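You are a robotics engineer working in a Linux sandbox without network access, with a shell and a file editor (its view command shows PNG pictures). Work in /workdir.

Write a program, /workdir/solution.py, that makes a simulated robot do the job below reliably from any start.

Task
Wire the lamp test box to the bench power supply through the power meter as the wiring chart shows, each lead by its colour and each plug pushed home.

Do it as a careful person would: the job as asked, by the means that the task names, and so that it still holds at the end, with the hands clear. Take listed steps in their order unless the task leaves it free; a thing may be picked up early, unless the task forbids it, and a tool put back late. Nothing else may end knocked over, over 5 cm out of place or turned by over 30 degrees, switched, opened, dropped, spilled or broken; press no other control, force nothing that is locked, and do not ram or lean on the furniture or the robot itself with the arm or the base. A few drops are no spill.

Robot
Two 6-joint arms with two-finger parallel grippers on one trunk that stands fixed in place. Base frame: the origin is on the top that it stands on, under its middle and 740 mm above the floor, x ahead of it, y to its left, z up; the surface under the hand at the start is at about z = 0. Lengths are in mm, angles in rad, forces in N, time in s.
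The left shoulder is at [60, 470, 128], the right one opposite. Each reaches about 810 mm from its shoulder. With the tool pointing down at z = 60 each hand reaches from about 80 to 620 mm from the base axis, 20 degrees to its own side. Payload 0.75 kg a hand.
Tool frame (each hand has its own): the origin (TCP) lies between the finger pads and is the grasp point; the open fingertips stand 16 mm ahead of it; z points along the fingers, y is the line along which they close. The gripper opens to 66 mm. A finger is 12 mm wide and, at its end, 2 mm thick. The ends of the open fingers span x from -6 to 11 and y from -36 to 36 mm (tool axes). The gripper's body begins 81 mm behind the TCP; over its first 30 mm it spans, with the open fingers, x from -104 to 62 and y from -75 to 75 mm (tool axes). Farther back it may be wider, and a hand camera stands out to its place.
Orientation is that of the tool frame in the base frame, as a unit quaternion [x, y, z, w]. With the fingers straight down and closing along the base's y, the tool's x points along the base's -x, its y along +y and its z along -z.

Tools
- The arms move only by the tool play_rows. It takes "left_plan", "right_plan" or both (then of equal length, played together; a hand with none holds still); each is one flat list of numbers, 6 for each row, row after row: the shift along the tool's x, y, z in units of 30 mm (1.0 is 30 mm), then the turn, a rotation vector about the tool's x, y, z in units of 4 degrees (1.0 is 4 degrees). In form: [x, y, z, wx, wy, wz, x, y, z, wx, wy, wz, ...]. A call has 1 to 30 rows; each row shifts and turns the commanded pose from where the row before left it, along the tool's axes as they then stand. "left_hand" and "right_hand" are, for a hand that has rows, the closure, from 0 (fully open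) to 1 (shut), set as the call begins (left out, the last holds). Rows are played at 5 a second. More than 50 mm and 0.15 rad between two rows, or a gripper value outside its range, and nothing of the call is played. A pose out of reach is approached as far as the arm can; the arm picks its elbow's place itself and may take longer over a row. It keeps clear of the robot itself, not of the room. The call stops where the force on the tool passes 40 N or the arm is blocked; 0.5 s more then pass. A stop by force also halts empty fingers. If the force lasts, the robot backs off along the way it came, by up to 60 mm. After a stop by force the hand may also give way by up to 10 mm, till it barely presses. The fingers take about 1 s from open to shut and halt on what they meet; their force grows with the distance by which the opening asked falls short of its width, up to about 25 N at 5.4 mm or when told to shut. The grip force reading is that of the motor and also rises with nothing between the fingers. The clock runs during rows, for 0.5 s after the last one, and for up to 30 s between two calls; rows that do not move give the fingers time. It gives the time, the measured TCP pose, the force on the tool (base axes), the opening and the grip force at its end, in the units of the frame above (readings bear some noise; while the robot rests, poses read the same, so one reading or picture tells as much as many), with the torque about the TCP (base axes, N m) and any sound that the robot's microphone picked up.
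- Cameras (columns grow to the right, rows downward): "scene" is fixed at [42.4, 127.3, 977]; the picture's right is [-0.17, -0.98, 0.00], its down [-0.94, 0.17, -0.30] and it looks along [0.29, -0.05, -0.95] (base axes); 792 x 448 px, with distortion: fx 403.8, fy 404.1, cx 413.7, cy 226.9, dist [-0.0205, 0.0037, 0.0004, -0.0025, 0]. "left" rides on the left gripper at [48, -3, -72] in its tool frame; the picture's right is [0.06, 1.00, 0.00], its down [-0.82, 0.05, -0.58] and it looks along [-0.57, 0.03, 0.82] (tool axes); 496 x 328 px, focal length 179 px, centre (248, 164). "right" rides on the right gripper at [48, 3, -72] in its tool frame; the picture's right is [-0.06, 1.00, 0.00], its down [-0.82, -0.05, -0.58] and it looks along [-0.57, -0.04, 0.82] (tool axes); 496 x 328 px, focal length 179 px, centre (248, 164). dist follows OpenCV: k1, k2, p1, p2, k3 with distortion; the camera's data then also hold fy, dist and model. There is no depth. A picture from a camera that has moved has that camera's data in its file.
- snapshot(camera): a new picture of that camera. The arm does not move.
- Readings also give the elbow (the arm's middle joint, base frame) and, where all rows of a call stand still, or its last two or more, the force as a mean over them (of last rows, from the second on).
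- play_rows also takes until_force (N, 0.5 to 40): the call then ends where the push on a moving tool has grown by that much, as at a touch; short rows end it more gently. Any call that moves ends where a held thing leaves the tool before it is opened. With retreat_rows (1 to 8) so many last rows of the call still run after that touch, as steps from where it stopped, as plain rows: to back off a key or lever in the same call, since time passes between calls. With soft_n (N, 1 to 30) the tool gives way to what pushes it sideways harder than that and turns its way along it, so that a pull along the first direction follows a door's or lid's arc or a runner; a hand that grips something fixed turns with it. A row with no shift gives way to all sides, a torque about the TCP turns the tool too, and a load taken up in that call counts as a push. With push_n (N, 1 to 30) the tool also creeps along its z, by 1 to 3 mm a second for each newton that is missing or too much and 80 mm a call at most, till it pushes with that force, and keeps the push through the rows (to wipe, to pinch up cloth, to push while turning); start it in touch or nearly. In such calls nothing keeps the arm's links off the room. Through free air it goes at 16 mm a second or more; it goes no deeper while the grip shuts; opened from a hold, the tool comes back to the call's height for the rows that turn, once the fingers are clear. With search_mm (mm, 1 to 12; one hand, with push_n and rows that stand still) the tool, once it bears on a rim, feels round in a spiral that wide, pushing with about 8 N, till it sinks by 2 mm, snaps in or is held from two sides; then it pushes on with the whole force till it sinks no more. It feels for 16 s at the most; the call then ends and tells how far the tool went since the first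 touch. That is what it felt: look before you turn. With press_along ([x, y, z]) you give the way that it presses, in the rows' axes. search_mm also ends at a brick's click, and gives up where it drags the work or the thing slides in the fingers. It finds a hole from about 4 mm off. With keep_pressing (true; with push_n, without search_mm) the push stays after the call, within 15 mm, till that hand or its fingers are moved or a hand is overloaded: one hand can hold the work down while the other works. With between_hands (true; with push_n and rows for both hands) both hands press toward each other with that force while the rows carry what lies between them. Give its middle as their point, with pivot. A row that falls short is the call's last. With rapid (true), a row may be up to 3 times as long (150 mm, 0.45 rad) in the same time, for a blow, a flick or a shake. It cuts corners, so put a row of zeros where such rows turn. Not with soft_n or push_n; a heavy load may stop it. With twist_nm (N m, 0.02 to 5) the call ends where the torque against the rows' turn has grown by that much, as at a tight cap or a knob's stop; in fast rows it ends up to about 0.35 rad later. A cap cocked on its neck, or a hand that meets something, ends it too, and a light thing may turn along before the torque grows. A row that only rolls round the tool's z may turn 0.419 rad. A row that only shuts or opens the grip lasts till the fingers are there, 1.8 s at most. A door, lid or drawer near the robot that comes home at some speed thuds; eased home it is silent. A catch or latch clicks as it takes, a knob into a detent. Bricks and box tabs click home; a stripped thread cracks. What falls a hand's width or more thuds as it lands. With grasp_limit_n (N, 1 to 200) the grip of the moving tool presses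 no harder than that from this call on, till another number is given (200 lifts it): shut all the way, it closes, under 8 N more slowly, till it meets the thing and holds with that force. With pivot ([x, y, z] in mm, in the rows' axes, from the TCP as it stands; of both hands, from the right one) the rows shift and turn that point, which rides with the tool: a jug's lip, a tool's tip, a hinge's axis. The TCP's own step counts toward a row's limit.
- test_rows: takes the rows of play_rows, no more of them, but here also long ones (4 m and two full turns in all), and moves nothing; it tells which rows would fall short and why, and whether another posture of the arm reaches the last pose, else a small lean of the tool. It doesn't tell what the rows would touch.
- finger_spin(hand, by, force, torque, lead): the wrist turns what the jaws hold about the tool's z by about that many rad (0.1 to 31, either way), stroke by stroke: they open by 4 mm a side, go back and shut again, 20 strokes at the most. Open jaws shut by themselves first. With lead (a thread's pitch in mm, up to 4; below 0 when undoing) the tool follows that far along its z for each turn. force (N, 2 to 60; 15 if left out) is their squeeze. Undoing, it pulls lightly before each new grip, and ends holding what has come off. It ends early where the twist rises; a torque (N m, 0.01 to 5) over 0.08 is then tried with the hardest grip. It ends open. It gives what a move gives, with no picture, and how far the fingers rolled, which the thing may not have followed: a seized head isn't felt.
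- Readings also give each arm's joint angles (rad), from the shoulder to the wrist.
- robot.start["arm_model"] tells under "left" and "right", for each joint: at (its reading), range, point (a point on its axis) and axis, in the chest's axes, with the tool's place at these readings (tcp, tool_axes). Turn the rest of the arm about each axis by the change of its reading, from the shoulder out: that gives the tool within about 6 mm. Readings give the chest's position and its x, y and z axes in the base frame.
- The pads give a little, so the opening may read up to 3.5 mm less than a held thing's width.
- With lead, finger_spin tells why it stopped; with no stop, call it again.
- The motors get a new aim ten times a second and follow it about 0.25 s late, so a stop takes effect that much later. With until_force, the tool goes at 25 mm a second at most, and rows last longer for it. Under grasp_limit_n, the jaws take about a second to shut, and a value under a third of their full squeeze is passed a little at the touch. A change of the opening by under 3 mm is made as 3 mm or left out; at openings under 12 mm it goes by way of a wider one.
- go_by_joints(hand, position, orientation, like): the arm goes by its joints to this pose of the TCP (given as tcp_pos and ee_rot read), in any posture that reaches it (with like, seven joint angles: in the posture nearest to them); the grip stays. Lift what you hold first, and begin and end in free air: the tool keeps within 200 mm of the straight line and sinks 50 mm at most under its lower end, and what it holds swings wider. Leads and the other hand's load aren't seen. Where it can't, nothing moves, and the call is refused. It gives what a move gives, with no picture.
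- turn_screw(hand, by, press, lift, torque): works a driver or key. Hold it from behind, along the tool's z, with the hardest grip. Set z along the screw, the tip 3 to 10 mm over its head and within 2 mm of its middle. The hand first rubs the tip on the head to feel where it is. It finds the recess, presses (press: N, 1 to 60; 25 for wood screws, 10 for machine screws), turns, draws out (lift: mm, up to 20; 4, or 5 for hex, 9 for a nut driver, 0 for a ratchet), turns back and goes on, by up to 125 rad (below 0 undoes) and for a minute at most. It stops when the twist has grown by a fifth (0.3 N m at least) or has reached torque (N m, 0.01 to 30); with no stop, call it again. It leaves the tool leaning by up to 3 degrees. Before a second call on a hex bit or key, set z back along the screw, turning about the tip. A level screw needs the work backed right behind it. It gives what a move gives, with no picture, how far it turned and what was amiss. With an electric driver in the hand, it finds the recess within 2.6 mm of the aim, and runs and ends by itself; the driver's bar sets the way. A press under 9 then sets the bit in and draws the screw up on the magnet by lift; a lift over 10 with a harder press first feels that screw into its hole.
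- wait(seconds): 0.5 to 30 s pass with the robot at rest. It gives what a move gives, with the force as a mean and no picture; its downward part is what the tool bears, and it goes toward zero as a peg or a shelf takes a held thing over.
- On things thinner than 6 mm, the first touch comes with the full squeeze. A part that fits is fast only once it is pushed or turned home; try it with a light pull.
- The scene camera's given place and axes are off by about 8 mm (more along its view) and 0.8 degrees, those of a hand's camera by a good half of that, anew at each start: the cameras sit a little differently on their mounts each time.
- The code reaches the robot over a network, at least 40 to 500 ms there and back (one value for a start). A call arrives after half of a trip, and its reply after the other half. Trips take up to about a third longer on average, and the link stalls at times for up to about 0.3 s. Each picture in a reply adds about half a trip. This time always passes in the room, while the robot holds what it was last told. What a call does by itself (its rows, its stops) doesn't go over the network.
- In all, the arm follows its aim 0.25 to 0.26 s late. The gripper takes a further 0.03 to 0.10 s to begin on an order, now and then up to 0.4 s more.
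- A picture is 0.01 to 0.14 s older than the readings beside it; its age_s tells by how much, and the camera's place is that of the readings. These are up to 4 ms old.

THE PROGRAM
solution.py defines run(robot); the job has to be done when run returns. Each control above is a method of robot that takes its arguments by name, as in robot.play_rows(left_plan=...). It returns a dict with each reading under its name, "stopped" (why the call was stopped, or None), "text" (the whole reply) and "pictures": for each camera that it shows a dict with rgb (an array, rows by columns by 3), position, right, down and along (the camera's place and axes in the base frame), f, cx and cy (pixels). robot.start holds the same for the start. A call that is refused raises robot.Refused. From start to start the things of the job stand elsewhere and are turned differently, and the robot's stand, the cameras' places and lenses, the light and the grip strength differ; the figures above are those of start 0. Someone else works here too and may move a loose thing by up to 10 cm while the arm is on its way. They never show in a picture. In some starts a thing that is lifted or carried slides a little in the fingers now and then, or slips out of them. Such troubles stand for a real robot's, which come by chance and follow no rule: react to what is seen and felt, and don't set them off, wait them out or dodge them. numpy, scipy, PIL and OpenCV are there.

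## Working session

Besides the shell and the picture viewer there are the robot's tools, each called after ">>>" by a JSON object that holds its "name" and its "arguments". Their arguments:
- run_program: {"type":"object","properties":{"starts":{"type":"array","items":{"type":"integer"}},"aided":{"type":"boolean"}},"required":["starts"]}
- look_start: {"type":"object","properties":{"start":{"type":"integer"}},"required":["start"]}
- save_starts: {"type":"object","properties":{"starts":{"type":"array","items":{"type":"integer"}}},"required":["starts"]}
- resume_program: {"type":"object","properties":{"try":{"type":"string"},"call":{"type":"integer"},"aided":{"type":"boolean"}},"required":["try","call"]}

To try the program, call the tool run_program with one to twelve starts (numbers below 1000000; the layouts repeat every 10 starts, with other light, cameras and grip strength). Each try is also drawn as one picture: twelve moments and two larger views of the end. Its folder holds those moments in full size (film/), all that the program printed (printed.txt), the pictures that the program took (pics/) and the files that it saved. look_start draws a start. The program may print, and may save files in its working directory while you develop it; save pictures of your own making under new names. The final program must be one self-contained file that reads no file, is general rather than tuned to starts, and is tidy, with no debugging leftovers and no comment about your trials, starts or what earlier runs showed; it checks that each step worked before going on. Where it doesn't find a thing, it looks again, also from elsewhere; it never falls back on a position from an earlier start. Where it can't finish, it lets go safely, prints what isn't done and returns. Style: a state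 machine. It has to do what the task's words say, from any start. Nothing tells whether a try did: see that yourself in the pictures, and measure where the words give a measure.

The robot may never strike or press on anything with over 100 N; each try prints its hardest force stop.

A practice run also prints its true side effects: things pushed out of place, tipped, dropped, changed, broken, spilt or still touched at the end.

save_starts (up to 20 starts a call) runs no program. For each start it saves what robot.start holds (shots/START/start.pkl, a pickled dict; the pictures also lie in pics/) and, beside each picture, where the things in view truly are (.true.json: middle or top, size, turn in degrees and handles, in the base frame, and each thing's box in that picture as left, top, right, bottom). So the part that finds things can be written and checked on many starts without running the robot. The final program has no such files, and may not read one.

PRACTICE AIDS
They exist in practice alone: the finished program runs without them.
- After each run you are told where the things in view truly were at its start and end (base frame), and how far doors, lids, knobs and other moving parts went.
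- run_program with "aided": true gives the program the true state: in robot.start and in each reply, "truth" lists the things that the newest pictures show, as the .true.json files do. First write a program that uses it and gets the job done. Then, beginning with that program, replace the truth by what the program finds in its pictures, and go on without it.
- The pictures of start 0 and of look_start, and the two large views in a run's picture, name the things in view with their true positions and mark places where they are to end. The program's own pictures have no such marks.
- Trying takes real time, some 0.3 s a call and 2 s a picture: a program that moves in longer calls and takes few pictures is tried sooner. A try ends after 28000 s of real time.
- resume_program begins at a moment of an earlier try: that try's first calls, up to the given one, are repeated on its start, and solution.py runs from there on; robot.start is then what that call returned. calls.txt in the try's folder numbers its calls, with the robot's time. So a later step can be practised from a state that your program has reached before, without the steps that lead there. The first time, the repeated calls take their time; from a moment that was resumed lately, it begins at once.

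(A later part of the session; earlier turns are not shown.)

```bash
cd /workdir && ls runs/029_start39/pics | sed -n '1,6p'; cat mont.py; P=runs/029_start39/pics; python - <<'E'
import glob
fs=sorted(glob.glob('/workdir/runs/029_start39/pics/*.png'))
print(len(fs)); print([f[-12:] for f in fs[66:100]])
E
sed -n 574,720p runs/029_start39/log.txt | grep -E "\* v|found|move|lay|==" | cut -c1-150
```

```text
000_left.json
000_left.png
000_right.json
000_right.png
000_scene.json
000_scene.png
import sys, glob, cv2, numpy as np
# mont.py cols scale files...
cols=int(sys.argv[1]); sc=float(sys.argv[2]); fs=sys.argv[3:]
ims=[]
for f in fs:
    im=cv2.imread(f)
    if im.shape[:2]!=(328,496): im=cv2.resize(im,(496,328))
    im=cv2.resize(im,None,fx=sc,fy=sc,interpolation=cv2.INTER_CUBIC if sc>1 else cv2.INTER_AREA)
    cv2.putText(im,f.split('/')[-1][:-4],(3,im.shape[0]-6),0,0.45,(0,255,255),1)
    ims.append(im)
while len(ims)%cols: ims.append(ims[0]*0)
cv2.imwrite('/workdir/tmp/a.png',np.vstack([np.hstack(ims[i:i+cols]) for i in range(0,len(ims),cols)]))
257
['56_right.png', '58_right.png', '60_right.png', '62_right.png', '272_left.png', '274_left.png', '277_left.png', '279_left.png', '287_left.png', '295_left.png', '297_left.png', '299_left.png', '301_left.png', '05_right.png', '308_left.png', '310_left.png', '312_left.png', '314_left.png', '323_left.png', '330_left.png', '332_left.png', '335_left.png', '337_left.png', '345_left.png', '353_left.png', '355_left.png', '357_left.png', '365_left.png', '373_left.png', '375_left.png', '377_left.png', '379_left.png', '387_left.png', '391_left.png']
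found black [(array([304., 197.]), -91, 0.8, {}), (array([344., 196.]), -91, 0.79, {'red': 0.11})]
== choose_move call 234 t 447.5 real 618
== find_plugs call 234 t 447.5 real 618
           moved [ 170  298 -437   10  141  163] miss [-2  0  1 -1  4 -8] [ 0.4  1.5 -0.3] q [ 0.99  0.4   1.28 -0.03  1.46  0.99]
found red [(array([301.,  84.]), -107, 0.94, {}), (array([339.,  73.]), -107, 0.93, {})]
== choose_shift call 236 t 450.8 real 622
move red left shift [301.  84.   6.] tilt 24 lean 0 cost 0.0
== pick call 236 t 450.8 real 622
           moved [ -132  -118   513   461  -577 -2250] miss [ 3 -4  7 -6 -2 11] [-1.8  1.4 -0.8] q [ 0.86  0.28  1.8   0.42  0.88 -1.25]
           moved [ -1  58  29  42 -80 -60] miss [-1  1 -7  0  1 -5] [ 1.9 -1.4  1.5] q [ 0.86  0.34  1.82  0.47  0.8  -1.32]
           moved [  1  38  25  28 -51 -33] miss [-3  1  0  3  0 -2] [ 0.6  0.5 -0.4] q [ 0.86  0.38  1.84  0.5   0.75 -1.35]
== take_hold call 241 t 463.0 real 631
           moved [  3  10   4   5 -14  -9] miss [-1 -5 -1 -3  2  7] [ 0.8 -0.1  2.3] q [ 0.86  0.38  1.85  0.5   0.74 -1.35]
== lift call 246 t 470.4 real 638
           moved [  3 -97 -62 -72 145 100] miss [ -1   4  11   4 -11  -4] [-0.8  1.4 -4.7] q [ 0.86  0.29  1.8   0.43  0.87 -1.26]
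== lay_down call 248 t 472.8 real 643
lay [176.74963182 184.87207949   6.        ] -105
           moved [  92 -455  622  102 -199  -35] miss [ -1 -12  -9 -18   4  19] [ 3.1 -1.   5.1] q [ 0.95 -0.18  2.41  0.52  0.67 -1.27]
           moved [   1  143   67  184 -155 -220] miss [ 2 -2  1 -8 -1  3] [-0.2  0.5  0.1] q [ 0.95 -0.04  2.48  0.69  0.52 -1.49]
           moved [  -2 -166  -85 -192  200  248] miss [ 2  0 -4 -3 11  0] [-1.3 -0.1  0.8] q [ 0.95 -0.2   2.39  0.49  0.74 -1.24]
== find_plugs call 253 t 484.8 real 660
           moved [ 101  352 -745 -524  603 2301] miss [  2   6   3  18  -5 -20] [-3.6 -2.5 -3.3] q [ 1.05  0.16  1.65 -0.01  1.33  1.04]
found red [(array([334.,  70.]), -77, 0.95, {})]
           moved [ 82  42 -69 -18  23 104] miss [ 0 -5  7  0 -2  6] [-0.7  1.4 -0. ] q [ 1.14  0.19  1.59 -0.03  1.35  1.15]
found red [(array([334.,  70.]), -77, 0.95, {})]
           moved [-169 -327  401    0  -75 -175] miss [-4  4 -7 -1  0 -4] [ 2.5 -1.   0.9] q [ 0.96 -0.13  1.98 -0.03  1.28  0.97]
found red [(array([334.,  70.]), -77, 0.95, {})]
           moved [ -42  525 -693    1  172  -42] miss [ 6  4 -2  0  3  7] [-2.2 -1.5 -1.2] q [ 0.93  0.4   1.29 -0.03  1.45  0.93]
found red [(array([333.,  70.]), -77, 0.95, {})]
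           moved [-599 -848  765    0   78 -849] miss [ -5   1  -4  13  -3 -10] [ 1.1 -1.7  0.9] q [ 0.32 -0.45  2.05 -0.02  1.53  0.08]
           moved [ 890  930 -859  -16  -39 1143] miss [ 14   9  -9 -26   6   7] [-1.2  1.4 -1.5] q [ 1.23  0.46  1.18 -0.06  1.5   1.25]
found red [(array([333.,  70.]), -77, 0.95, {})]
           moved [ -892  -912   866    26    40 -1135] miss [-21 -11   2  25   0 -10] [-1.4  0.   1.7] q [ 0.31 -0.46  2.04 -0.01  1.54  0.11]
           moved [ 404  551 -338  -14 -209  658] miss [-3 -6  6 -1  3 -5] [-1.   2.6  0.5] q [ 0.72  0.1   1.72 -0.03  1.32  0.73]
found red [(array([333.,  69.]), -77, 0.96, {})]
           moved [ 310  186 -215  299  213  277] miss [  6   1   1 -15  -2   9] [ 0.3  0.7 -1.5] q [1.04 0.28 1.5  0.25 1.54 1.01]
found red [(array([333.,  69.]), -77, 0.96, {}), (array([171., 184.]), -143, 0.91, {})]
== choose_shift call 269 t 517.3 real 686
move red left shift [333.  69.   6.] tilt 24 lean 4 cost 0.1
== pick call 269 t 517.3 real 687
           moved [ -108    -8   303  -107  -886 -1551] miss [ 0 -1  2  1 -2 10] [-0.1  0.1 -0.1] q [ 0.93  0.27  1.81  0.15  0.65 -0.53]
           moved [  1  55  34  20 -88 -33] miss [-1  3 -6 -6 11  3] [ 0.5  0.5 -0.1] q [ 0.93  0.33  1.84  0.16  0.57 -0.56]
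           moved [  1  35  27  25 -68 -25] miss [-1 -6  5 -3 -7  4] [1.  0.6 1.7] q [ 0.93  0.36  1.87  0.18  0.5  -0.58]
== take_hold call 274 t 528.7 real 694
           moved [  1  16  -1   9  -7 -10] miss [-1 -5  2  5  1 -4] [-0.   0.2  1.9] q [ 0.93  0.37  1.87  0.2   0.49 -0.59]
== lift call 279 t 536.1 real 701
           moved [ -2 -97 -63 -51 155  60] miss [  4  16  -5   9   4 -11] [-2.3 -1.9 -6.1] q [ 0.94  0.29  1.8   0.15  0.65 -0.54]
== lay_down call 281 t 538.6 real 706
lay [219.25036818 173.48404151   6.        ] -105
           moved [ -84 -343  488  362   83 -827] miss [  0 -20   4  -8  -3   8] [0.8 0.7 4.9] q [ 0.85 -0.07  2.29  0.51  0.73 -1.36]
           moved [   0  135   51  129 -137 -163] miss [-5  3 -4 -5 -3 10] [ 2.8  0.2 -0.3] q [ 0.85  0.07  2.34  0.63  0.59 -1.51]
           moved [   5 -152  -74 -137  193  179] miss [-3  4 -2  3 -5 -3] [ 1.8 -0.6 -0.5] q [ 0.85 -0.08  2.26  0.49  0.78 -1.33]
== next_lead call 286 t 549.8 real 730
== find_plugs call 286 t 549.8 real 730
           moved [ -22  157 -519 -517  534 2165] miss [  1   5  -3  11   5 -13] [-1.7 -1.6 -0.8] q [ 0.83  0.08  1.74 -0.02  1.32  0.82]
found black [(array([305., 196.]), -94, 0.81, {'red': 0.04, 'black': 0.2}), (array([324., 200.]), -106, 0.8, {'red': 0.05, 'black': 0.12})]
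== choose_move call 288 t 554.7 real 735
== find_plugs call 288 t 554.7 real 735
           moved [ 214 -107  131   66   15  208] miss [-1  4  5 -5 -4  7] [ 0.8  1.2 -2.9] q [ 1.04 -0.02  1.88  0.04  1.33  1.04]
found red [(array([185., 189.]), -143, 0.93, {}), (array([206., 164.]), -140, 0.93, {})]
== choose_shift call 290 t 557.5 real 738
move red left shift [185. 189.   6.] tilt 24 lean 0 cost 0.0
== pick call 290 t 557.5 real 739
           moved [ -172    15   319   419  -301 -2925] miss [-1 -9  4  2  1  1] [-0.8  0.7  1.8] q [ 0.87 -0.02  2.2   0.46  1.03 -1.89]
           moved [   4   79   38   35 -101  -63] miss [-2 -4 -7 -9  5  9] [ 2.4 -0.2  2.4] q [ 0.87  0.06  2.23  0.49  0.93 -1.94]
           moved [  3  56  27  39 -68 -54] miss [ 2  3  1 -1 -7 -3] [ 0.2 -0.3 -1.3] q [ 0.88  0.12  2.26  0.53  0.86 -2.  ]
== take_hold call 295 t 570.7 real 752
```

```bash
cd /workdir && P=runs/029_start39/pics; python mont.py 3 0.85 $P/23[0-4]_left.png $P/25[3-6]_left.png $P/28[6-9]_left.png $P/32[6-8]_left.png $P/39[3-7]_left.png $P/41[0-3]_left.png; ls $P | grep png | sed -n '56,66p;100,108p' | tr '\n' ' '
```

```text
208_right.png 216_right.png 218_right.png 220_right.png 222_right.png 236_right.png 238_right.png 240_right.png 242_right.png 251_right.png 254_right.png 391_left.png 393_left.png 395_left.png 397_left.png 399_left.png 407_left.png 409_left.png 412_left.png 414_left.png [ WARN:0@0.006] global loadsave.cpp:275 findDecoder imread_('runs/029_start39/pics/23[0-4]_left.png'): can't open/read file: check file path/integrity
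Traceback (most recent call last):
  File "/workdir/mont.py", line 7, in <module>
    if im.shape[:2]!=(328,496): im=cv2.resize(im,(496,328))
       ^^^^^^^^
AttributeError: 'NoneType' object has no attribute 'shape'
```

View /workdir/tmp/a.png

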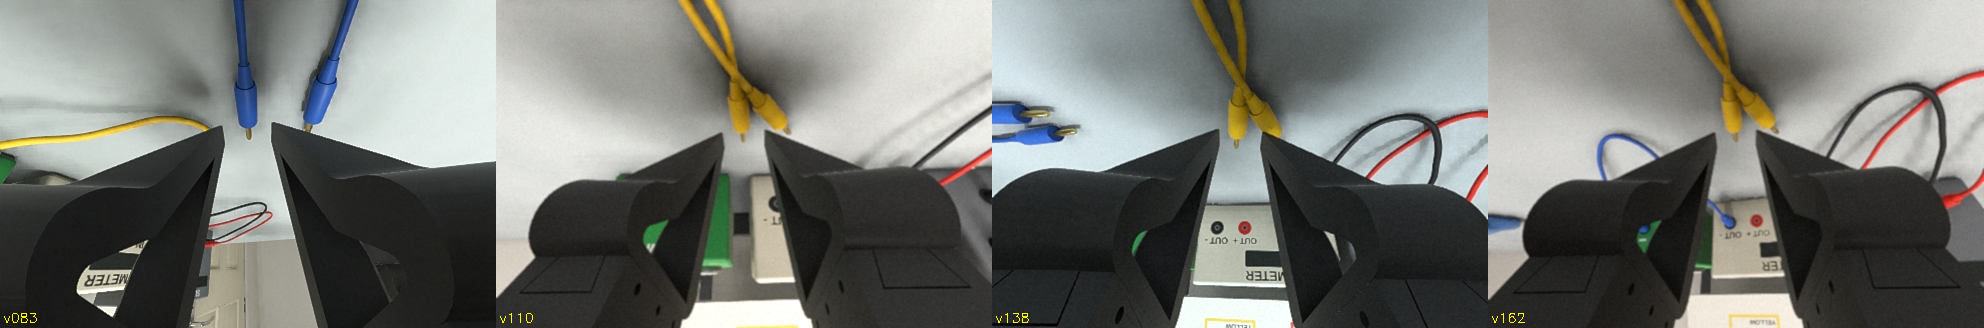

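```bash
cd /workdir && cat dl.py src/z_dev.py | cut -c1-220
```

```text
"""load dumps of a run with the current source"""
import sys,types,pickle,glob,os
src=''.join(open(f).read() for f in sorted(glob.glob('/workdir/src/[a-y]_*.py')))
src+='\ndef log(*a): print(*a) if VERBOSE[0] else None\nVERBOSE=[1]\n'
S=types.ModuleType('S'); sys.modules['S']=S; exec(compile(src,'S','exec'),S.__dict__)
globals().update({k:v for k,v in S.__dict__.items() if not k.startswith('__')})
np.set_printoptions(suppress=True,linewidth=200,legacy='1.25')
class U(pickle.Unpickler):
    def find_class(s,m,n):
        return getattr(S,n) if n in ('Arm','Body','Box','Plug','Grip','Move','View','Bench') else super().find_class(m,n)
def load(f): return U(open(f,'rb')).load()
def rundir(r): return glob.glob(f'/workdir/runs/{r}*')[0] if not str(r).startswith('/') else r
def vw(r,n):
    d=load(f'{rundir(r)}/v{n:03d}.pkl'); v=View(d['picture'],d['arm'],d['joints'],d['opening']); v.truth=d['truth']; v.n=n; return v
def state(r,call=None):
    fs=sorted(glob.glob(f'{rundir(r)}/state*.pkl'))
    if call is not None: fs=[f for f in fs if int(os.path.basename(f)[5:9])<=call]
    j=Job.__new__(Job); j.__dict__.update(load(fs[-1])[0]); return j
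def crop(view, plug, socket=None, k=5):
    u = view.project(plug.middle + 14 * plug.axis)
    M = np.array([[k, 0, 130 - k * u[0]], [0, k, 200 - k * u[1]]])
    im = cv2.warpAffine((255 * (view.rgb[:, :, ::-1] / 255) ** .7).astype(np.uint8), M, (260, 380), flags=cv2.INTER_CUBIC)
    def draw(P, c):
        for p in P: cv2.circle(im, tuple(np.rint(((p - u) * k + [130, 200]) * 4).astype(int).tolist()), 3, c, -1, cv2.LINE_AA, 2)
    for cone in (PLUG_SHELL[0], PLUG_SHELL[1], PLUG_PIN):
        P = view.project(cone_points(plug, cone)); draw(P[cv2.convexHull(P.astype(np.float32), returnPoints=False).ravel()], (0, 255, 0))
    cv2.putText(im, f'v{view.n:03d}', (4, 370), 0, .6, (255, 0, 255), 1)
    return im
def sheet(ims,cols=6):
    ims=list(ims)
    while len(ims)%cols: ims.append(ims[0]*0)
    cv2.imwrite('/workdir/tmp/a.png',np.vstack([np.hstack(ims[i:i+cols]) for i in range(0,len(ims),cols)]))
def sg(g): return (g.middle @ tool_axes(0, g.tilt).T).round(1), round(g.tilt / DEG, 1), round(g.swing / DEG, 1)
LAY={0:((479,270,0),100,(446,-70,-3)),1:((479,320,0),150,(475,-17,-1)),2:((479,220,0),50,(476,-125,-3)),3:((479,320,0),150,(485,-15,0)),4:((468,227,-1),50,(485,-115,0)),5:((442,273,0),100,(485,-65,0)),9:((466,231,6),50,(
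def layboxes(k):
    s,m,l=LAY[k]; mk=lambda n,x,y,h,d:Box(n,np.array([x,y,0.])-level(h*DEG)*d,h*DEG)
    return dict(supply=mk('supply',*s,69.5),meter=mk('meter',485,m,0,75),lamp=mk('lamp',*l,75))


# ---- development only
import os, pickle, time, traceback, copy
np.set_printoptions(suppress=True, linewidth=220, legacy='1.25')
_dev = dict(calls=0, pics=0, log=None, t=0, truth=None, t0=time.time())
def log(*a):
    if _dev['log'] is None: _dev['log'] = open('log.txt', 'a', buffering=1)
    print(*a, file=_dev['log'])
class Counted:
    def __init__(s, robot): s._r = robot; s.start = robot.start; s.Refused = robot.Refused
    def __getattr__(s, name):
        f = getattr(s._r, name)
        def call(**kw):
            _dev['calls'] += 1; r = f(**kw); _dev['t'] = r.get('t', _dev['t'])
            if name == 'snapshot': _dev['truth'] = r.get('truth')
            return r
        return call
def trace(arm, reply):
    skip = ('t:', 'chest') + tuple(h + k for h in ('left', 'right') for k in ('_tcp', '_ee', '_force', '_moment', '_width', '_gripper', '_joint', '_elbow', ' joints allow', '_mean'))
    extra = [l for l in reply['text'].split('\n') if l and not l.startswith(skip) and 'stops so far' not in l]
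    log(f"      . {_dev['calls']} {arm.name[0]}", arm.tool()[0].round(1), 'lead', ((arm.aim - arm.joints) * 1000).round().astype(int), 'F', arm.force, 'w', arm.opening, *extra)
def dump(view, picture):
    _dev['pics'] += 1; view.n = _dev['pics']
    pickle.dump(dict(picture=picture, arm=copy.deepcopy(view.arm), joints=view.joints, opening=view.opening, truth=_dev['truth']), open(f'v{view.n:03d}.pkl', 'wb'))
    cv2.imwrite(f'v{view.n:03d}.png', picture['rgb'][:, :, ::-1])
    log(f"      * {_dev['calls']} v{view.n:03d} {view.arm.name}")
def note(view, plug=None, socket=None):
    u = view.project(plug.middle + 8 * plug.axis); k = 4
    M = np.array([[k, 0, 160 - k * u[0]], [0, k, 240 - k * u[1]]])
    im = cv2.warpAffine((255 * (view.rgb[:, :, ::-1] / 255) ** .7).astype(np.uint8), M, (320, 480), flags=cv2.INTER_CUBIC)
    def draw(P, c):
        for p in P: cv2.circle(im, tuple(np.rint(((p - u) * k + [160, 240]) * 4).astype(int).tolist()), 3, c, -1, cv2.LINE_AA, 2)
    for cone in (PLUG_SHELL[0], PLUG_SHELL[1], PLUG_PIN):
        P = view.project(cone_points(plug, cone)); draw(P[cv2.convexHull(P.astype(np.float32), returnPoints=False).ravel()], (0, 255, 0))
    if socket:
        a = np.linspace(0, 6.283, 24)[:, None]
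        draw(view.project(socket[0] + COLLAR_RADIUS * (np.cos(a) * level(socket[1] + np.pi / 2) + np.sin(a) * UP)), (255, 255, 0)); draw([view.project(socket[0])], (255, 255, 0))
    cv2.putText(im, f'v{view.n:03d}', (4, 470), 0, .6, (255, 0, 255), 1)
    cv2.imwrite(f'n{view.n:03d}.png', im)
def truth_gap(job):
    T = _dev['truth'] or []; arm = job.move.arm; p = job.grip.plug(*arm.tool())
    c = [t for t in T if t['name'] == job.colour + ' banana plug']
    if c:
        t = min(c, key=lambda t: np.linalg.norm(t['centre'] - p.middle))
        log('   true plug', t['centre'], t['tilt'] - 90, 'mine', (p.middle + 2.5 * p.axis).round(1), round(np.arcsin(p.axis[2]) / DEG, 1), 'socket', job.socket.round(1))
def plugs_true(job, colour, arm, tag=''):
    job.body.look(arm); T = list(_dev['truth'] or [])
    log(tag, [(t['centre'], t['tilt']) for t in T if t['name'] == colour + ' banana plug'], [t['centre'] for t in T if t['name'] == colour + ' test lead'])
def show_grip(g): return (g.middle @ tool_axes(0, g.tilt).T).round(1), round(g.tilt / DEG, 1), round(g.swing / DEG, 1)
def mark(job, state):
    log(f"== {state.__name__} call {_dev['calls']} t {_dev['t']} real {time.time() - _dev['t0']:.0f}")
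    robot, job.body.robot = job.body.robot, None
    try: pickle.dump(({k: v for k, v in job.__dict__.items() if k != 'survey'}, state.__name__, _dev['pics']), open(f"state{_dev['calls']:04d}_{state.__name__}.pkl", 'wb'))
    except Exception as e: log('no state saved', e)
    job.body.robot = robot
def dev_run(robot):
    import sys, types
    mod = sys.modules.setdefault(Job.__module__, types.ModuleType(Job.__module__))
    for c in (Arm, Body, Box, Plug, Grip, Move, View, Bench): setattr(mod, c.__name__, c)
    job = Job.__new__(Job) if RESUME else Job(robot)
    if RESUME:
        d, name, _dev['pics'] = pickle.load(open('/workdir/runs/' + RESUME, 'rb')); job.__dict__.update(d); job.body.robot = robot
        _dev['calls'] = int(RESUME.split('state')[-1][:4]); job.survey = getattr(job, name)
    try: experiment(job) if 'experiment' in globals() else job.run()
    except Exception: log(traceback.format_exc()); print(traceback.format_exc()[-300:])
```

```bash
cd /workdir && P=runs/029_start39; python mont.py 3 0.85 $P/v068.png $P/v078.png $P/v083.png $P/v092.png $P/v112.png $P/v119.png $P/v121.png $P/v221.png $P/v224.png
```

```text
(no output)
```

View /workdir/tmp/a.png

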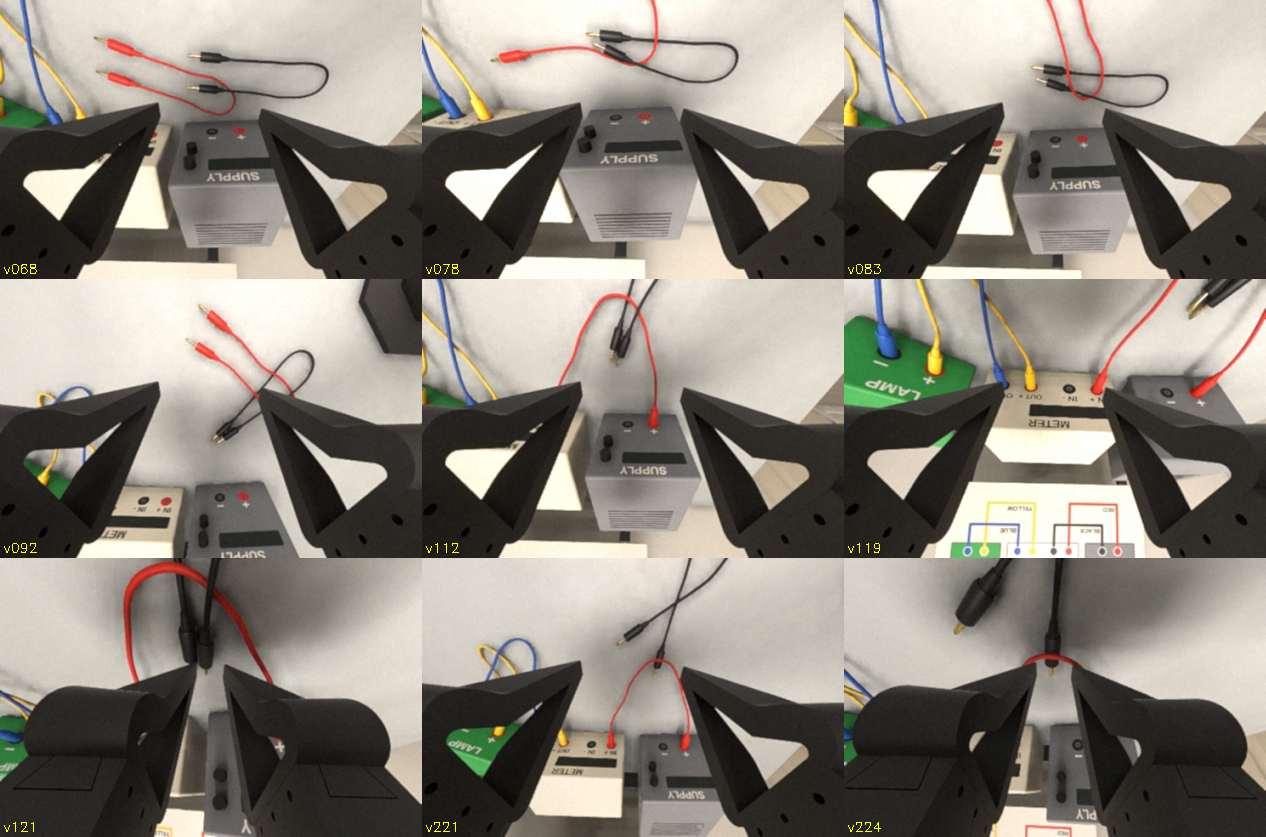

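```bash
cd /workdir && cat src/a_head.py | sed -n 1,137p; sed -n 1,381p src/b_vision.py | grep -n "^def \|^class " ; sed -n '/^def cone_points/,/^def fit_seated_plug/p' src/b_vision.py
```

```text
"""Wire the lamp test box to the bench supply through the power meter, as the chart shows.

Lengths are in mm, angles in rad, forces in N. Everything is found with the two hand cameras.
"""
import itertools
import re
from dataclasses import dataclass, field, replace

import cv2
import numpy as np
from scipy.optimize import least_squares
from scipy.spatial.transform import Rotation

UP = np.array([0.0, 0.0, 1.0])
DEG = np.pi / 180
COLOURS = ('red', 'black', 'yellow', 'blue')

# A banana plug, as pieces of cones (from, radius, to, radius) along its axis. The origin is the
# middle of its body, and the pin points toward plus.
PLUG_RADIUS = 6.0
PLUG_FRONT, PLUG_TIP, PLUG_TAIL = 12.5, 29.5, -24.5
PLUG_SHELL = ((-12.1, 5.7, PLUG_FRONT, 5.85), (PLUG_TAIL, 2.3, -12.1, 4.4), (-29.0, 1.75, PLUG_TAIL, 1.75))
PLUG_PIN = (PLUG_FRONT, 1.9, PLUG_TIP - 0.5, 1.5)
PLUG_ENDS = (((9, 5.85, PLUG_FRONT, 5.85), PLUG_PIN), ((-12.1, 5.7, -11, 5.7), PLUG_SHELL[1]))  # what the fingers leave bare
SEATED_NOSE = 14.5  # from the middle of a seated plug's outline to the panel
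BRASS = 0.42  # how yellow a pin looks, next to yellow plastic

# The boxes: width, depth, height, and the sockets as (offset to the left, colour of the collar).
SOCKET_HEIGHT, COLLAR_RADIUS = 36.0, 9.0
BOX_SIZE = {'supply': (130, 150, 132), 'meter': (180, 150, 102), 'lamp': (120, 150, 95)}
BOX_SOCKETS = {'supply': ((20, 'red'), (-20, 'black')),
               'meter': ((64, 'red'), (26, 'black'), (-26, 'red'), (-64, 'black')),
               'lamp': ((20, 'red'), (-20, 'black'))}

# The part of the bench on which leads are looked for, as a grid of points.
BENCH_STEP = 1.5
BENCH = np.stack(np.broadcast_arrays(np.arange(90, 470, BENCH_STEP)[:, None], np.arange(-400, 560, BENCH_STEP), PLUG_RADIUS), -1)

# The chart: its terminals' places from left to right, and the light that each ink takes from the paper.
CHART_DOTS = (-159, -125, -52, -20, 24, 56, 125, 159)
CHART_INKS = {'red': (0.1, 0.7, 0.7), 'black': (0.7, 0.7, 0.7), 'yellow': (0.03, 0.15, 0.65), 'blue': (0.7, 0.55, 0.25)}

# Outline of one finger as its camera sees it (tool axes, y from the pad's face).
FINGER_OUTLINE = np.array([[18.8, 28.4, -42.5], [7.4, 1.5, 16.0], [7.4, 0.3, 16.0],
                           [-2.4, 0.3, 16.0], [-27.2, 7.0, -53.5]])
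PAD_MIDDLE = np.array([2.5, 0.0, 11.0])  # where the pads bear on a plug
FINGERTIP = np.array([7.4, 0.0, 16.0])  # the corner of the fingers that meets the bench first
GRIP_TILT = 24 * DEG  # the pin then shows between the fingers, and the hand clears the boxes
GRIP_BACK = 6.0  # the tool point's place behind the middle of a plug's body


# ---------------------------------------------------------------------------------- geometry

def unit(vector):
    return vector / np.linalg.norm(vector)


def level(heading):
    """The horizontal unit vector of a heading."""
    return np.array([np.cos(heading), np.sin(heading), 0.0])


def heading_of(vector):
    return np.arctan2(vector[1], vector[0])


def wrap(angle):
    return (angle + np.pi) % (2 * np.pi) - np.pi


def turn(rotation_vector):
    return cv2.Rodrigues(np.asarray(rotation_vector, float))[0]


def turn_between(axes_from, axes_to):
    """The rotation vector, in the first axes, that carries them into the second."""
    return Rotation.from_matrix(axes_from.T @ axes_to).as_rotvec()


def rot_y(angle):
    c, s = np.cos(angle), np.sin(angle)
    return np.array([[c, 0, s], [0, 1, 0], [-s, 0, c]])


def rot_z(angle):
    c, s = np.cos(angle), np.sin(angle)
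    return np.array([[c, -s, 0], [s, c, 0], [0, 0, 1]])


def tool_axes(heading, tilt, lean=0.0):
    """Fingers down, tilted toward the heading and rolled about it (plus: the wrist to the right)."""
    return rot_z(heading) @ turn([lean, 0, 0]) @ rot_y(np.pi - tilt)


@dataclass
class Box:
    """A box on the bench: the middle of its front face's foot, the way plugs go in, the colour of
    the plug that stands in each of its sockets, and the sockets whose plug is not yet home."""
    name: str
    foot: np.ndarray
    heading: float
    filled: dict = field(default_factory=dict)
    ajar: set = field(default_factory=set)

    def point(self, inward, left, height):
        return self.foot + rot_z(self.heading) @ [inward, left, height]

    def socket(self, index):
        return self.point(0, BOX_SOCKETS[self.name][index][0], SOCKET_HEIGHT)

    def plug(self, index):
        """A plug that is home in a socket."""
        return Plug(self.filled.get(index), self.socket(index) - PLUG_FRONT * level(self.heading), level(self.heading))


@dataclass(eq=False)
class Plug:
    """A plug: the middle of its body and the way its pin points. Of one seen in a picture also how well
    it matched, how clearly it showed, and how much of each lead lies in the way of taking it."""
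    colour: str
    middle: np.ndarray
    axis: np.ndarray
    match: float = 0.0
    clearness: float = 0.0
    clutter: dict = field(default_factory=dict)

    @property
    def tip(self):
        return self.middle + PLUG_TIP * self.axis

    def points(self, *along):
        return self.middle + np.outer(along, self.axis)

    def balls(self):
        """The plug and the stiff first stretch of its cable as balls (x, y, z, radius)."""
        along = np.arange(8, -41, -8)
        return np.column_stack([self.points(*along), np.where(along > -20, PLUG_RADIUS, 3.5)])
4:def sample(image, pixels):
12:def outside_distance(points, pixels):
21:def coverage(distance, blur):
25:def pixels_near(points, margin, shape):
33:class View:
102:def fit_mount(views):
123:def cone_points(plug, cone):
131:def plug_silhouette(view, plug, pixels, blur):
139:def covered_by(view, plug, margin=2.5):
145:def fit_plug(view, plug_at, spread, hidden=None):
180:def solve(errors_of, start, steps, rounds, robust=1e9):
203:def fit_lying_plug(view, guess):
210:def fit_seated_plug(view, box, index):
221:def find_plugs(view, colour, shown):
242:def cable_behind(view, plug):
253:def plug_guesses(view, colour, spots):
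272:def collar_score(view, centres, heading, colour):
283:def face_kind(view, box):
297:def find_boxes(view, seated=None):
340:def fit_collar(view, guess, heading, hidden=None):
def cone_points(plug, cone):
    """The two rims of a piece of a plug."""
    across = unit(np.cross(plug.axis, UP + [0.01, 0.02, 0]))
    angles = np.linspace(0, 2 * np.pi, 16, endpoint=False)[:, None]
    circle = np.cos(angles) * across + np.sin(angles) * np.cross(plug.axis, across)
    return plug.middle + np.vstack([cone[0] * plug.axis + cone[1] * circle, cone[2] * plug.axis + cone[3] * circle])


def plug_silhouette(view, plug, pixels, blur):
    """How much of each pixel the plug's shell covers, and how much its bare pin."""
    shell = np.min([outside_distance(view.project(cone_points(plug, cone)), pixels) for cone in PLUG_SHELL], 0)
    pin = outside_distance(view.project(cone_points(plug, PLUG_PIN)), pixels)
    shell = coverage(shell, blur)
    return shell, coverage(pin, blur) * (1 - shell)


def covered_by(view, plug, margin=2.5):
    """A function that tells which pixels a plug covers."""
    outlines = [view.project(cone_points(plug, part)) for part in (*PLUG_SHELL, PLUG_PIN)]
    return lambda pixels: np.min([outside_distance(outline, pixels) for outline in outlines], 0) < margin


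def fit_plug(view, plug_at, spread, hidden=None):
    """Lay a plug's silhouette over the picture. plug_at makes a plug from some numbers, each expected
    within its spread of 0. hidden tells the pixels where the plug's colour says nothing."""
    numbers = np.zeros(len(spread))
    for blur in (2.0, 1.0):
        plug = plug_at(numbers)
        outline = view.project(cone_points(plug, (-27, 5.0, PLUG_TIP + 3, 5.0)))
        pixels = pixels_near(outline, 3 * view.scale_at(plug.middle) + 2, view.light.shape)
        pixels = pixels[view.free[pixels[:, 1], pixels[:, 0]]]
        if hidden:
            pixels = pixels[~hidden(pixels)]
        if len(pixels) < 60:
            return plug
        shares = {name: view.share[name][pixels[:, 1], pixels[:, 0]] for name in COLOURS}
        own, brass = shares[plug.colour], shares['yellow']
        weight = 1 - np.max([shares[name] for name in COLOURS if name not in (plug.colour, 'black')], 0)

        def misfit(values):
            shell, pin = plug_silhouette(view, plug_at(values), pixels, blur)
            if plug.colour == 'yellow':
                errors = [(shell + BRASS * pin - own) * weight]
            else:
                errors = [(shell - own) * weight * (1 - pin), BRASS * pin - np.minimum(brass, BRASS)]
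            return np.concatenate(errors + [values / spread])

        numbers = solve(misfit, numbers, np.full(len(spread), 0.05), 8, robust=0.35)
    plug = plug_at(numbers)
    shell, pin = plug_silhouette(view, plug, pixels, 1.0)
    own = np.maximum(own - pin, 0)
    overlap = (np.minimum(shell, own) * weight).sum() / ((np.maximum(shell, own) * weight).sum() + 3)
    pin_seen = (pin * np.minimum(brass / BRASS, 1)).sum() / (pin.sum() + 2)
    plug.match = overlap + 0.2 * pin_seen
    return plug


def solve(errors_of, start, steps, rounds, robust=1e9):
    """Damped Gauss-Newton; errors beyond the robust size count less."""
    def cost(errors):
        return np.log1p((errors / robust) ** 2).sum()

    values, damping = np.array(start, float), 1e-3
    errors = errors_of(values)
    for _ in range(rounds):
        slopes = np.array([(errors_of(values + shift) - errors) / step for step, shift in zip(steps, np.diag(steps))])
        weighted = slopes / (1 + (errors / robust) ** 2)
        normal = weighted @ slopes.T
        for _ in range(5):
            change = -np.linalg.solve(normal + np.diag(damping * np.diag(normal) + 1e-9), weighted @ errors)
            trial = errors_of(values + change)
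            if cost(trial) <= cost(errors):
                values, errors, damping = values + change, trial, damping / 4
                break
            damping = 8 * damping + 0.05
        if np.all(np.abs(change) < steps):
            break
    return values


def fit_lying_plug(view, guess):
    def plug_at(values):
        return Plug(guess.colour, guess.middle + [values[0], values[1], 0], rot_z(values[2] * DEG) @ guess.axis)

    return fit_plug(view, plug_at, np.array([15.0, 15.0, 40.0]))


def fit_seated_plug(view, box, index):
```

```bash
cd /workdir && cat src/e_robot.py; sed -n '/^== lift call 67/,/^== carry/p' runs/029_start39/log.txt | cut -c1-170 | tail -12; grep -n -B12 -A3 "heard: pop" runs/029_start39/log.txt | cut -c1-170
```

```text
# ------------------------------------------------------------------------------------ motion

class Trouble(Exception):
    """A step did not work out."""


class Body:
    """The two arms and what they hear: plays moves, and keeps them clear of the boxes."""

    def __init__(self, robot):
        self.robot = robot
        self.left, self.right = Arm('left', robot.start), Arm('right', robot.start)
        self.boxes = {}
        self.sounds = []

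    def other(self, arm):
        return self.right if arm is self.left else self.left

    def seated(self):
        """The plugs that are home, by their terminals."""
        return {(box.name, index): box.plug(index) for box in self.boxes.values() for index in box.filled}

    def look(self, arm):
        reply = self.robot.snapshot(camera=arm.name)
        self.listen(reply)
        picture = reply['pictures'][arm.name]
        view = View(picture, arm, arm.joints.copy(), arm.opening)
        dump(view, picture)  #D
        return view

    def play(self, arm, aims, still=1, closure=None, **options):
        """Play joint aims as rows. Gives why the robot stopped, or None."""
        steps, last = [], arm.aim
        for aim in aims:
            (start, start_axes), (end, end_axes) = arm.chain(last)[:2], arm.chain(aim)[:2]
            size = max(np.linalg.norm(end - start) / 42, np.linalg.norm(turn_between(start_axes, end_axes)) / 0.13)
            steps += list(np.linspace(last, aim, int(size) + 2)[1:])
            last = aim
        steps += [last] * still
        if closure is not None:
            arm.closure = options[arm.name + '_hand'] = closure
        for first in range(0, len(steps), 30):
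            part = [arm.aim] + steps[first:first + 30]
            reply = self.robot.play_rows(**arm.rows(part[1:]), **options)
            arm.aim = part[-1]
            self.take(reply)
            trace(arm, reply)  #D
            if reply['stopped']:
                reached = np.argmin([np.abs(aim - arm.lag - arm.joints).max() for aim in part])
                arm.aim = part[reached]
                if 'now the measured' in reply['text']:
                    self.left.let_go()
                    self.right.let_go()
                return reply['stopped']
            short = re.search(r'out of reach.*?row (\d+)', reply['text'])
            if short:
                arm.aim = part[min(int(short[1]), len(part)) - 1]
                return 'a pose is out of reach'
        return None

    def can_play(self, arm, aims):
        """Whether the robot, which keeps its arms apart by its own rule, would follow these aims."""
        return 'fall short' not in self.robot.test_rows(**arm.rows(aims))['text']

    def take(self, reply):
        self.left.read(reply)
        self.right.read(reply)
        self.listen(reply)

    def listen(self, reply):
        self.sounds += [line for line in reply['text'].splitlines() if 'heard' in line]

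    def heard(self, sound):
        """How often a sound has been heard so far."""
        return sum(line.count(sound) for line in self.sounds)

    def follow(self, arm, path, free=True, **options):
        """Move along joint angles, leading each joint by what its friction holds it back."""
        aims, last = [], arm.joints
        for joints in path:
            way = np.where(np.abs(joints - last) > 0.0011, np.sign(joints - last), arm.way)
            arm.lag, arm.way = arm.lag + (way - arm.way) * STICTION, way
            last = np.where(np.abs(joints - last) > 0.0011, joints, last)
            aims.append(joints + arm.lag)
        before = arm.joints  #D
        stopped = self.play(arm, aims, **options)
        log('           moved', ((path[-1] - before) * 1000).round().astype(int), 'miss', ((arm.joints - path[-1]) * 1000).round().astype(int), (arm.tool()[0] - arm.tool(path[-1])[0]).round(1), 'q', arm.joints.round(2))  #D
        if free and not stopped:
            arm.lag = (arm.aim - arm.joints).clip(-SLACK, SLACK)
            arm.aim = arm.joints + arm.lag
        return stopped

    def go(self, arm, pose, step=12.0, **options):
        path = arm.line(arm.pose(), pose, step)
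        if path is None:
            raise Trouble(f'the {arm.name} hand cannot reach its place')
        return self.follow(arm, path, **options)

    def rise(self, arm, height):
        """Lift the hand: straight up if the arm can, else from the shoulder."""
        if height > 2:
            pose = arm.pose()
            self.follow(arm, arm.line(pose, raised(pose, height), 12.0) or [arm.joints - [0, height / 400, 0, 0, 0, 0]])

    def settle(self, arm, pose, within):
        """Close in on a pose. Gives how far from it the tool rests."""
        for _ in range(2):
            if np.linalg.norm(arm.tool()[0] - pose[:3]) < within or self.go(arm, pose, until_force=18):
                break
        return np.linalg.norm(arm.tool()[0] - pose[:3])

    def grip(self, arm, closure):
        return self.play(arm, [], still=2 + int(5 * abs(closure - arm.closure)), closure=closure)

    def lean_on(self, arm, joints, force, point, rows=1, **options):
        """Aim at joint angles with the lead that puts a force on a point."""
        aim = joints + arm.lag + arm.bracing(joints, force, point)
        return self.play(arm, np.linspace(arm.aim, aim, rows + 1)[1:], **options)

    def relax(self, arm, rows=4):
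        """Take the push off an arm without moving it."""
        self.play(arm, np.linspace(arm.aim, arm.joints + arm.lag / 2, rows + 1)[1:], still=0)

    def gap(self, arm, joints, opening=None, alone=False):
        """The least gap between the arm and the bench (which the fingertips may touch), the boxes,
        the trunk, the seated plugs and, unless it is taken to be alone, the other arm."""
        balls, other = arm.balls(joints, arm.opening if opening is None else opening), self.other(arm)
        gaps = [(balls[6:, 2] - balls[6:, 3]).min() + 6, ball_gap(balls, TRUNK)]
        gaps += [(box_distance(balls[:, :3], box) - balls[:, 3]).min() for box in self.boxes.values()]
        gaps += [ball_gap(balls, plug.balls()) for plug in self.seated().values()]
        if not alone:
            gaps.append(ball_gap(balls, other.balls(other.joints, other.opening)) - 8)
        return min(gaps)

    def route(self, arm, goal, step, grip=None):
        """Joint angles of the shortest clear way to a pose: straight, or up, across and down."""
        start, goal_joints = arm.pose(), arm.joints_for(goal)
        if goal_joints is None:
            return None
        need = min(8.0, self.gap(arm, arm.joints) - 1, self.gap(arm, goal_joints) - 1)
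        lowest = min(start[2], goal[2], 70.0) - 2
        choices = []
        for height in (75, 105, 135, 170, 210):
            ends = [raised(pose, max(height - pose[2], 0)) for pose in (start, goal)]
            choices.append(ends)
            for back, tilt in ((40, 10), (90, 0)):
                middle = (ends[0] + ends[1]) / 2
                outward = heading_of(middle[:3] - arm.shoulder)
                heading = outward + (wrap(start[3] - outward) + wrap(goal[3] - outward)) / 2
                choices.append([ends[0], stance(middle[:3] - [back, 0, 0], heading, tilt * DEG), ends[1]])
        for vias in choices:
            corners = [start] + [via for via in vias if np.abs(via - start).max() > 1 and np.abs(via - goal).max() > 1] + [goal]
            legs = [arm.line(first, second, step) for first, second in zip(corners, corners[1:])]
            if any(leg is None for leg in legs):
                continue
            path = [joints for leg in legs for joints in leg]
            between = [(first + second) / 2 for first, second in zip(path, path[1:])]
            if all(self.passes(arm, joints, need, lowest, grip) for joints in path + between):
                return path
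        return None

    def passes(self, arm, joints, need, lowest, grip):
        position, axes = arm.tool(joints)
        if grip and min(box_distance(grip.plug(position, axes).tip, box) for box in self.boxes.values()) < 8:
            return False
        return position[2] > lowest and self.gap(arm, joints) > need

    def travel(self, arm, goal, grip=None, **options):
        path = self.route(arm, goal, 22.0 if grip else 36.0, grip)
        if path is None:
            raise Trouble(f'the {arm.name} hand finds no clear way')
        stopped = self.follow(arm, path, still=2, **options)
        if stopped:
            raise Trouble(f'the {arm.name} hand was stopped on its way: {stopped}')

    def park(self, arm):
        place = stance([270, 400 * arm.side, 215], -0.25 * arm.side, 0.0)
        if np.linalg.norm(arm.tool()[0] - place[:3]) > 25:
            self.travel(arm, place)

== lift call 675 t 1261.5 real 1540
NOTE backs out
      . 676 l [228.2 195.2  30.9] lead [ 53   8  17  61  -5 -25] F [18.8 -6.2  0. ] w 11.5
           moved [102 -56  34  40  55  54] miss [-54  -1  -8 -44  -3  19] [20.6  3.4  4.7] q [ 1.28  0.04  2.34 -0.7   0.69  1.7 ]
      . 677 l [200.6 185.6  78.6] lead [-15   3  -2  10  17 -15] F [ 8.5 -3.5 -6.3] w 11.5 heard: pop
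           moved [-151  -71 -207  604  315 -664] miss [ 21   4   5  12 -22 -11] [-7.  -6.3 -2.6] q [ 1.15 -0.03  2.13 -0.09  0.98  1.02]
      * 678 v225 left
grip (array([  7. ,   0.6, -12.8]), 22.6, 1.0) [6.3]
== carry call 678 t 1266.2 real 1555
1588-      . 671 l [239.5 186.8  18.8] lead [ -2  27   8  17 -12  -5] F [0.5 2.1 7.7] w 23.2
1589-           moved [  0  14   7 -14 -13  27] miss [ 1 -6  0 -3  1 -1] [ 0.2 -0.7  2.2] q [ 1.23  0.09  2.31 -0.68  0.63  1.61]
1590-      . 672 l [240.6 186.8  18.7] lead [  0   8   4  18  -5 -17] F [ 1.6 -2.2  1.1] w 23.2
1591-      . 673 l [240.9 187.   19.5] lead [  0  10   4  20  -7 -17] F [ 1.83 -3.21  0.67] w 16.1
1592-      . 674 l [240.7 186.8  18.6] lead [ -2  29  10  31 -11 -19] F [ 0.7  1.2 11.2] w 16.1
1593-touch err [ 1.5 -0.6  0.5]
1594-      . 675 l [240.6 189.2  18.4] lead [ -2  31   6  33 -17 -19] F [-1.43  3.08 16.71] w 11.7
1595-in hand [  4.7  -1.9 -12.5] w 11.7
1596-== lift call 675 t 1261.5 real 1540
1597-NOTE backs out
1598-      . 676 l [228.2 195.2  30.9] lead [ 53   8  17  61  -5 -25] F [18.8 -6.2  0. ] w 11.5
1599-           moved [102 -56  34  40  55  54] miss [-54  -1  -8 -44  -3  19] [20.6  3.4  4.7] q [ 1.28  0.04  2.34 -0.7   0.69  1.7 ]
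1600:      . 677 l [200.6 185.6  78.6] lead [-15   3  -2  10  17 -15] F [ 8.5 -3.5 -6.3] w 11.5 heard: pop
1601-           moved [-151  -71 -207  604  315 -664] miss [ 21   4   5  12 -22 -11] [-7.  -6.3 -2.6] q [ 1.15 -0.03  2.13 -0.09  0.98  1.02]
1602-      * 678 v225 left
1603-grip (array([  7. ,   0.6, -12.8]), 22.6, 1.0) [6.3]
```

```bash
cd /workdir && sed -n '33,101p;/^def fit_seated_plug/,/^def collar_score/p' src/b_vision.py; cat t4.py | head -40
```

```text
class View:
    """A hand camera's picture, with the camera's place and the share of each colour per pixel."""

    def __init__(self, picture, arm, joints, opening):
        self.arm, self.joints, self.opening = arm, joints, opening
        self.rgb = picture['rgb'].astype(np.float32)
        self.focal = picture['f']
        self.centre = np.array([picture['cx'], picture['cy']]) - 0.5
        self.place()
        self.paint()

    def place(self):
        """Take the camera's place from the arm's present calibration."""
        self.position, self.axes = self.arm.camera(self.joints)

    def project(self, points):
        local = (points - self.position) @ self.axes
        return self.centre + self.focal * local[..., :2] / np.maximum(local[..., 2:], 1.0)

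    def rays(self, pixels):
        flat = (pixels - self.centre) / self.focal
        return np.concatenate([flat, np.ones_like(flat[..., :1])], -1) @ self.axes.T

    def on_level(self, pixels, height):
        rays = self.rays(pixels)
        return self.position + rays * (self.position[2] - height) / np.maximum(-rays[..., 2:], 1e-3)

    def scale_at(self, point):
        """Pixels per mm at a point."""
        return self.focal / max((point - self.position) @ self.axes[:, 2], 1.0)

    def finger_outlines(self, mount):
        outlines = []
        for side in (-1, 1):
            local = ((FINGER_OUTLINE + [0, self.opening / 2, 0]) * [1, side, 1] - mount) @ self.arm.mount_axes
            outlines.append(self.centre + self.focal * local[:, :2] / local[:, 2:])
        return outlines

    def paint(self):
        hidden = np.zeros(self.rgb.shape[:2], np.uint8)
        for side, outline in zip((-1, 1), self.finger_outlines(self.arm.mount)):
            shoulder = 0.62 * outline[0] + 0.38 * outline[1]
            foot = 2 * outline[4] - outline[3]
            shape = [shoulder, *outline[1:], foot, foot + [900 * side, 0], shoulder + [900 * side, 0]]
            cv2.fillPoly(hidden, [np.rint(shape).astype(np.int32)], 1)
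        margin = 3 if self.arm.mount_known else 21
        self.free = cv2.dilate(hidden, np.ones((margin, margin), np.uint8)) == 0
        shades = self.rgb[self.free]
        plain = shades[(shades.min(1) > 0.7 * shades.max(1)) & (shades.max(1) < 250)]
        plain = plain[plain.sum(1) >= np.median(plain.sum(1))]
        self.white = np.median(plain, 0)
        self.balanced = self.rgb / self.white
        red, green, blue = cv2.split(self.balanced)
        self.light = np.maximum(np.maximum(red, green), blue)
        top = self.light + 0.04
        shares = {'red': ((red - green) / top - 0.25 * (green - blue).clip(0) * 2 / top - 0.04) / 0.62,
                  'yellow': ((np.minimum(red, green) - blue) / top - 0.04) / 0.58,
                  'blue': ((blue - red) / top - 0.04) / 0.62}
        ground = cv2.GaussianBlur(np.where(self.free, self.light, np.float32(0.7)), (0, 0), 1)
        ground = cv2.morphologyEx(ground, cv2.MORPH_CLOSE, np.ones((37, 37)))
        grey = 1 - np.clip(2.5 * (self.light - self.balanced.min(2)) / top - 0.5, 0, 1)
        shares['black'] = grey * (0.66 - self.light / (ground + 0.02)) / 0.32
        self.share = {name: np.where(self.free, share.clip(0, 1), np.nan).astype(np.float32)
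                      for name, share in shares.items()}

    def at(self, image, points):
        return sample(image, self.project(points))


def fit_seated_plug(view, box, index):
    """A plug that should stand in a socket, from the part of it that shows in front of the collar."""
    guess = box.plug(index)

    def plug_at(values):
        return Plug(guess.colour, guess.middle + [values[0], values[1], 0], rot_z(values[2] * DEG) @ guess.axis)

    behind = view.project(cone_points(guess, (PLUG_FRONT - 2, COLLAR_RADIUS + 2, PLUG_TIP + 8, COLLAR_RADIUS + 2)))
    return fit_plug(view, plug_at, np.array([15.0, 15.0, 20.0]), lambda pixels: outside_distance(behind, pixels) < 0)


def find_plugs(view, colour, shown):
    """The plugs of one colour that lie on the shown part of the bench, the best match first."""
    share = np.nan_to_num(view.at(view.share[colour], BENCH)) * shown
    thick = cv2.GaussianBlur(share.astype(np.float32), (0, 0), 2.4)
    count, labels, stats, _ = cv2.connectedComponentsWithStats((thick > 0.56).astype(np.uint8))
    plugs = []
    for label in range(1, count):
        if not 12 < stats[label, cv2.CC_STAT_AREA] < 900:
            continue
        for guess in plug_guesses(view, colour, BENCH[labels == label]):
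            plugs.append(fit_lying_plug(view, guess))
    kept = []
    for plug in sorted(plugs, key=lambda plug: -plug.match - 0.3 * cable_behind(view, plug)):
        if all(np.linalg.norm(plug.middle - other.middle) > 11 and
               abs((plug.middle - other.middle) @ np.cross(UP, other.axis)) + 0.2 * np.linalg.norm(plug.middle - other.middle) > 8
               for other in kept):
            kept.append(plug)
    return [plug for plug in kept if plug.match > 0.72 and cable_behind(view, plug) > 0 and
            np.isfinite(view.at(view.share[colour], plug.points(-26, 0, 24))).all()]


def cable_behind(view, plug):
    """From -1 to 1, how much more a cable leaves the plug's tail than its tip."""
    found = []
    for start, way in ((PLUG_TAIL, -1), (PLUG_TIP - 4, 1)):
        fans = np.array([way * rot_z(bend * DEG) @ plug.axis for bend in range(-40, 41, 4)])
        spots = plug.middle + start * plug.axis - 2 * UP + fans[:, None] * np.arange(9, 28, 3)[:, None]
        shares = view.at(view.share[plug.colour], spots)
        found.append(np.where(np.isnan(shares), 0.3, shares).mean(1).max())
    return found[0] - found[1]


def plug_guesses(view, colour, spots):
    """Ways in which a plug could lie on a thick patch of its colour, each both ways round."""
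    inside = [(s, t) for s in (-10, -5, 0, 5, 10) for t in (-4, 0, 4)]
    outside = [(s, t) for s in (-10, -5, 0, 5, 10) for t in (-10, 10)] + [(s, t) for s in (-20, 20) for t in (-6, 6)]
    pattern = np.array(inside + outside, float)
    signs = np.r_[np.full(len(inside), 1 / len(inside)), np.full(len(outside), -0.6 / len(outside))]
    headings = np.arange(0, np.pi, 7.5 * DEG)
    offsets = np.array([np.outer(pattern[:, 0], level(h)) + np.outer(pattern[:, 1], level(h + np.pi / 2)) for h in headings])
    scores = np.nan_to_num(view.at(view.share[colour], spots[:, None, None] + offsets)) @ signs
    guesses = []
    while len(guesses) < 4 and scores.max() > 0.45:
        spot, heading = np.unravel_index(scores.argmax(), scores.shape)
        axis = level(headings[heading])
        guesses += [Plug(colour, spots[spot], axis), Plug(colour, spots[spot], -axis)]
        away = spots - spots[spot]
        scores[(np.abs(away @ axis) < 22) & (np.abs(away @ np.cross(UP, axis)) < 10)] = 0
    return guesses


def collar_score(view, centres, heading, colour):
from t1 import *
import t1
CAL=dict(zip([(s,h) for s in (1,3,4,6,9,12) for h in ('left','right')],np.array([[0.1,0,0.2,0.3,-0.7,-0.2,-0.2,0,0.7],[0.5,0.9,-1.2,-2.8,2.1,2,-0.1,-0.2,-0.5],[1.2,-0.6,0.8,-0.6,-2.7,2.1,0.5,-0.1,1.4],[-1.1,-0.1,0,2.4,1,-0.1,0,0.3,0.2],[0,0.6,-0.8,-1.3,1.4,0.8,-0.2,-0.1,-0.2],[0.3,0.9,-0.7,-2.2,1.1,-0.7,0,0.1,0.6],[-0.5,-0.2,0.2,1.3,-0.2,0,0,0.1,0.1],[0.1,-1.6,1.5,1.9,-2.2,-1.3,0.4,0.1,0],[-0.6,0.1,-0.1,1.6,0.4,-1.4,-0.3,0.3,-0.5],[-1,-0.2,0.6,2.2,-0.1,-1.6,0.3,0.1,-0.5],[-0.7,0.7,-0.5,1,1,-2.7,-0.3,0.2,-0.1],[-0.7,-1,0.8,3.9,-1.5,-1.2,0.2,0,-0.2]])))
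def cviews(s,h):
    arm,V=views(s,h); arm.dq=CAL[s,h][:6]*DEG; MA=arm.mount_axes@turn(CAL[s,h][6:]*DEG)
    def camera(q): p,R,_=dl.fk(h,q+arm.dq); return p+R@arm.mount,R@MA
    arm.camera=camera
    for v in V: v.place()
    return V
def show(v):
    S={k:np.nan_to_num(x) for k,x in v.share.items()}
    im=np.dstack([S['blue']+S['black'],S['yellow']+S['black'],S['red']+S['yellow']+S['black']]); im[~v.free]=.2
    return np.vstack([v.rgb[:200,:,::-1],im[:200].clip(0,1)*255]).astype(np.uint8)
if __name__=='__main__':
    ims=[show(cviews(s,h)[k]) for s,h,k in ((1,'left',2),(3,'left',5),(4,'left',10),(6,'left',1),(6,'right',3),(9,'right',4),(12,'right',-1),(6,'left',12))]
    cv2.imwrite('tmp/a.png',np.vstack([np.hstack(ims[:4]),np.hstack(ims[4:])]))
```

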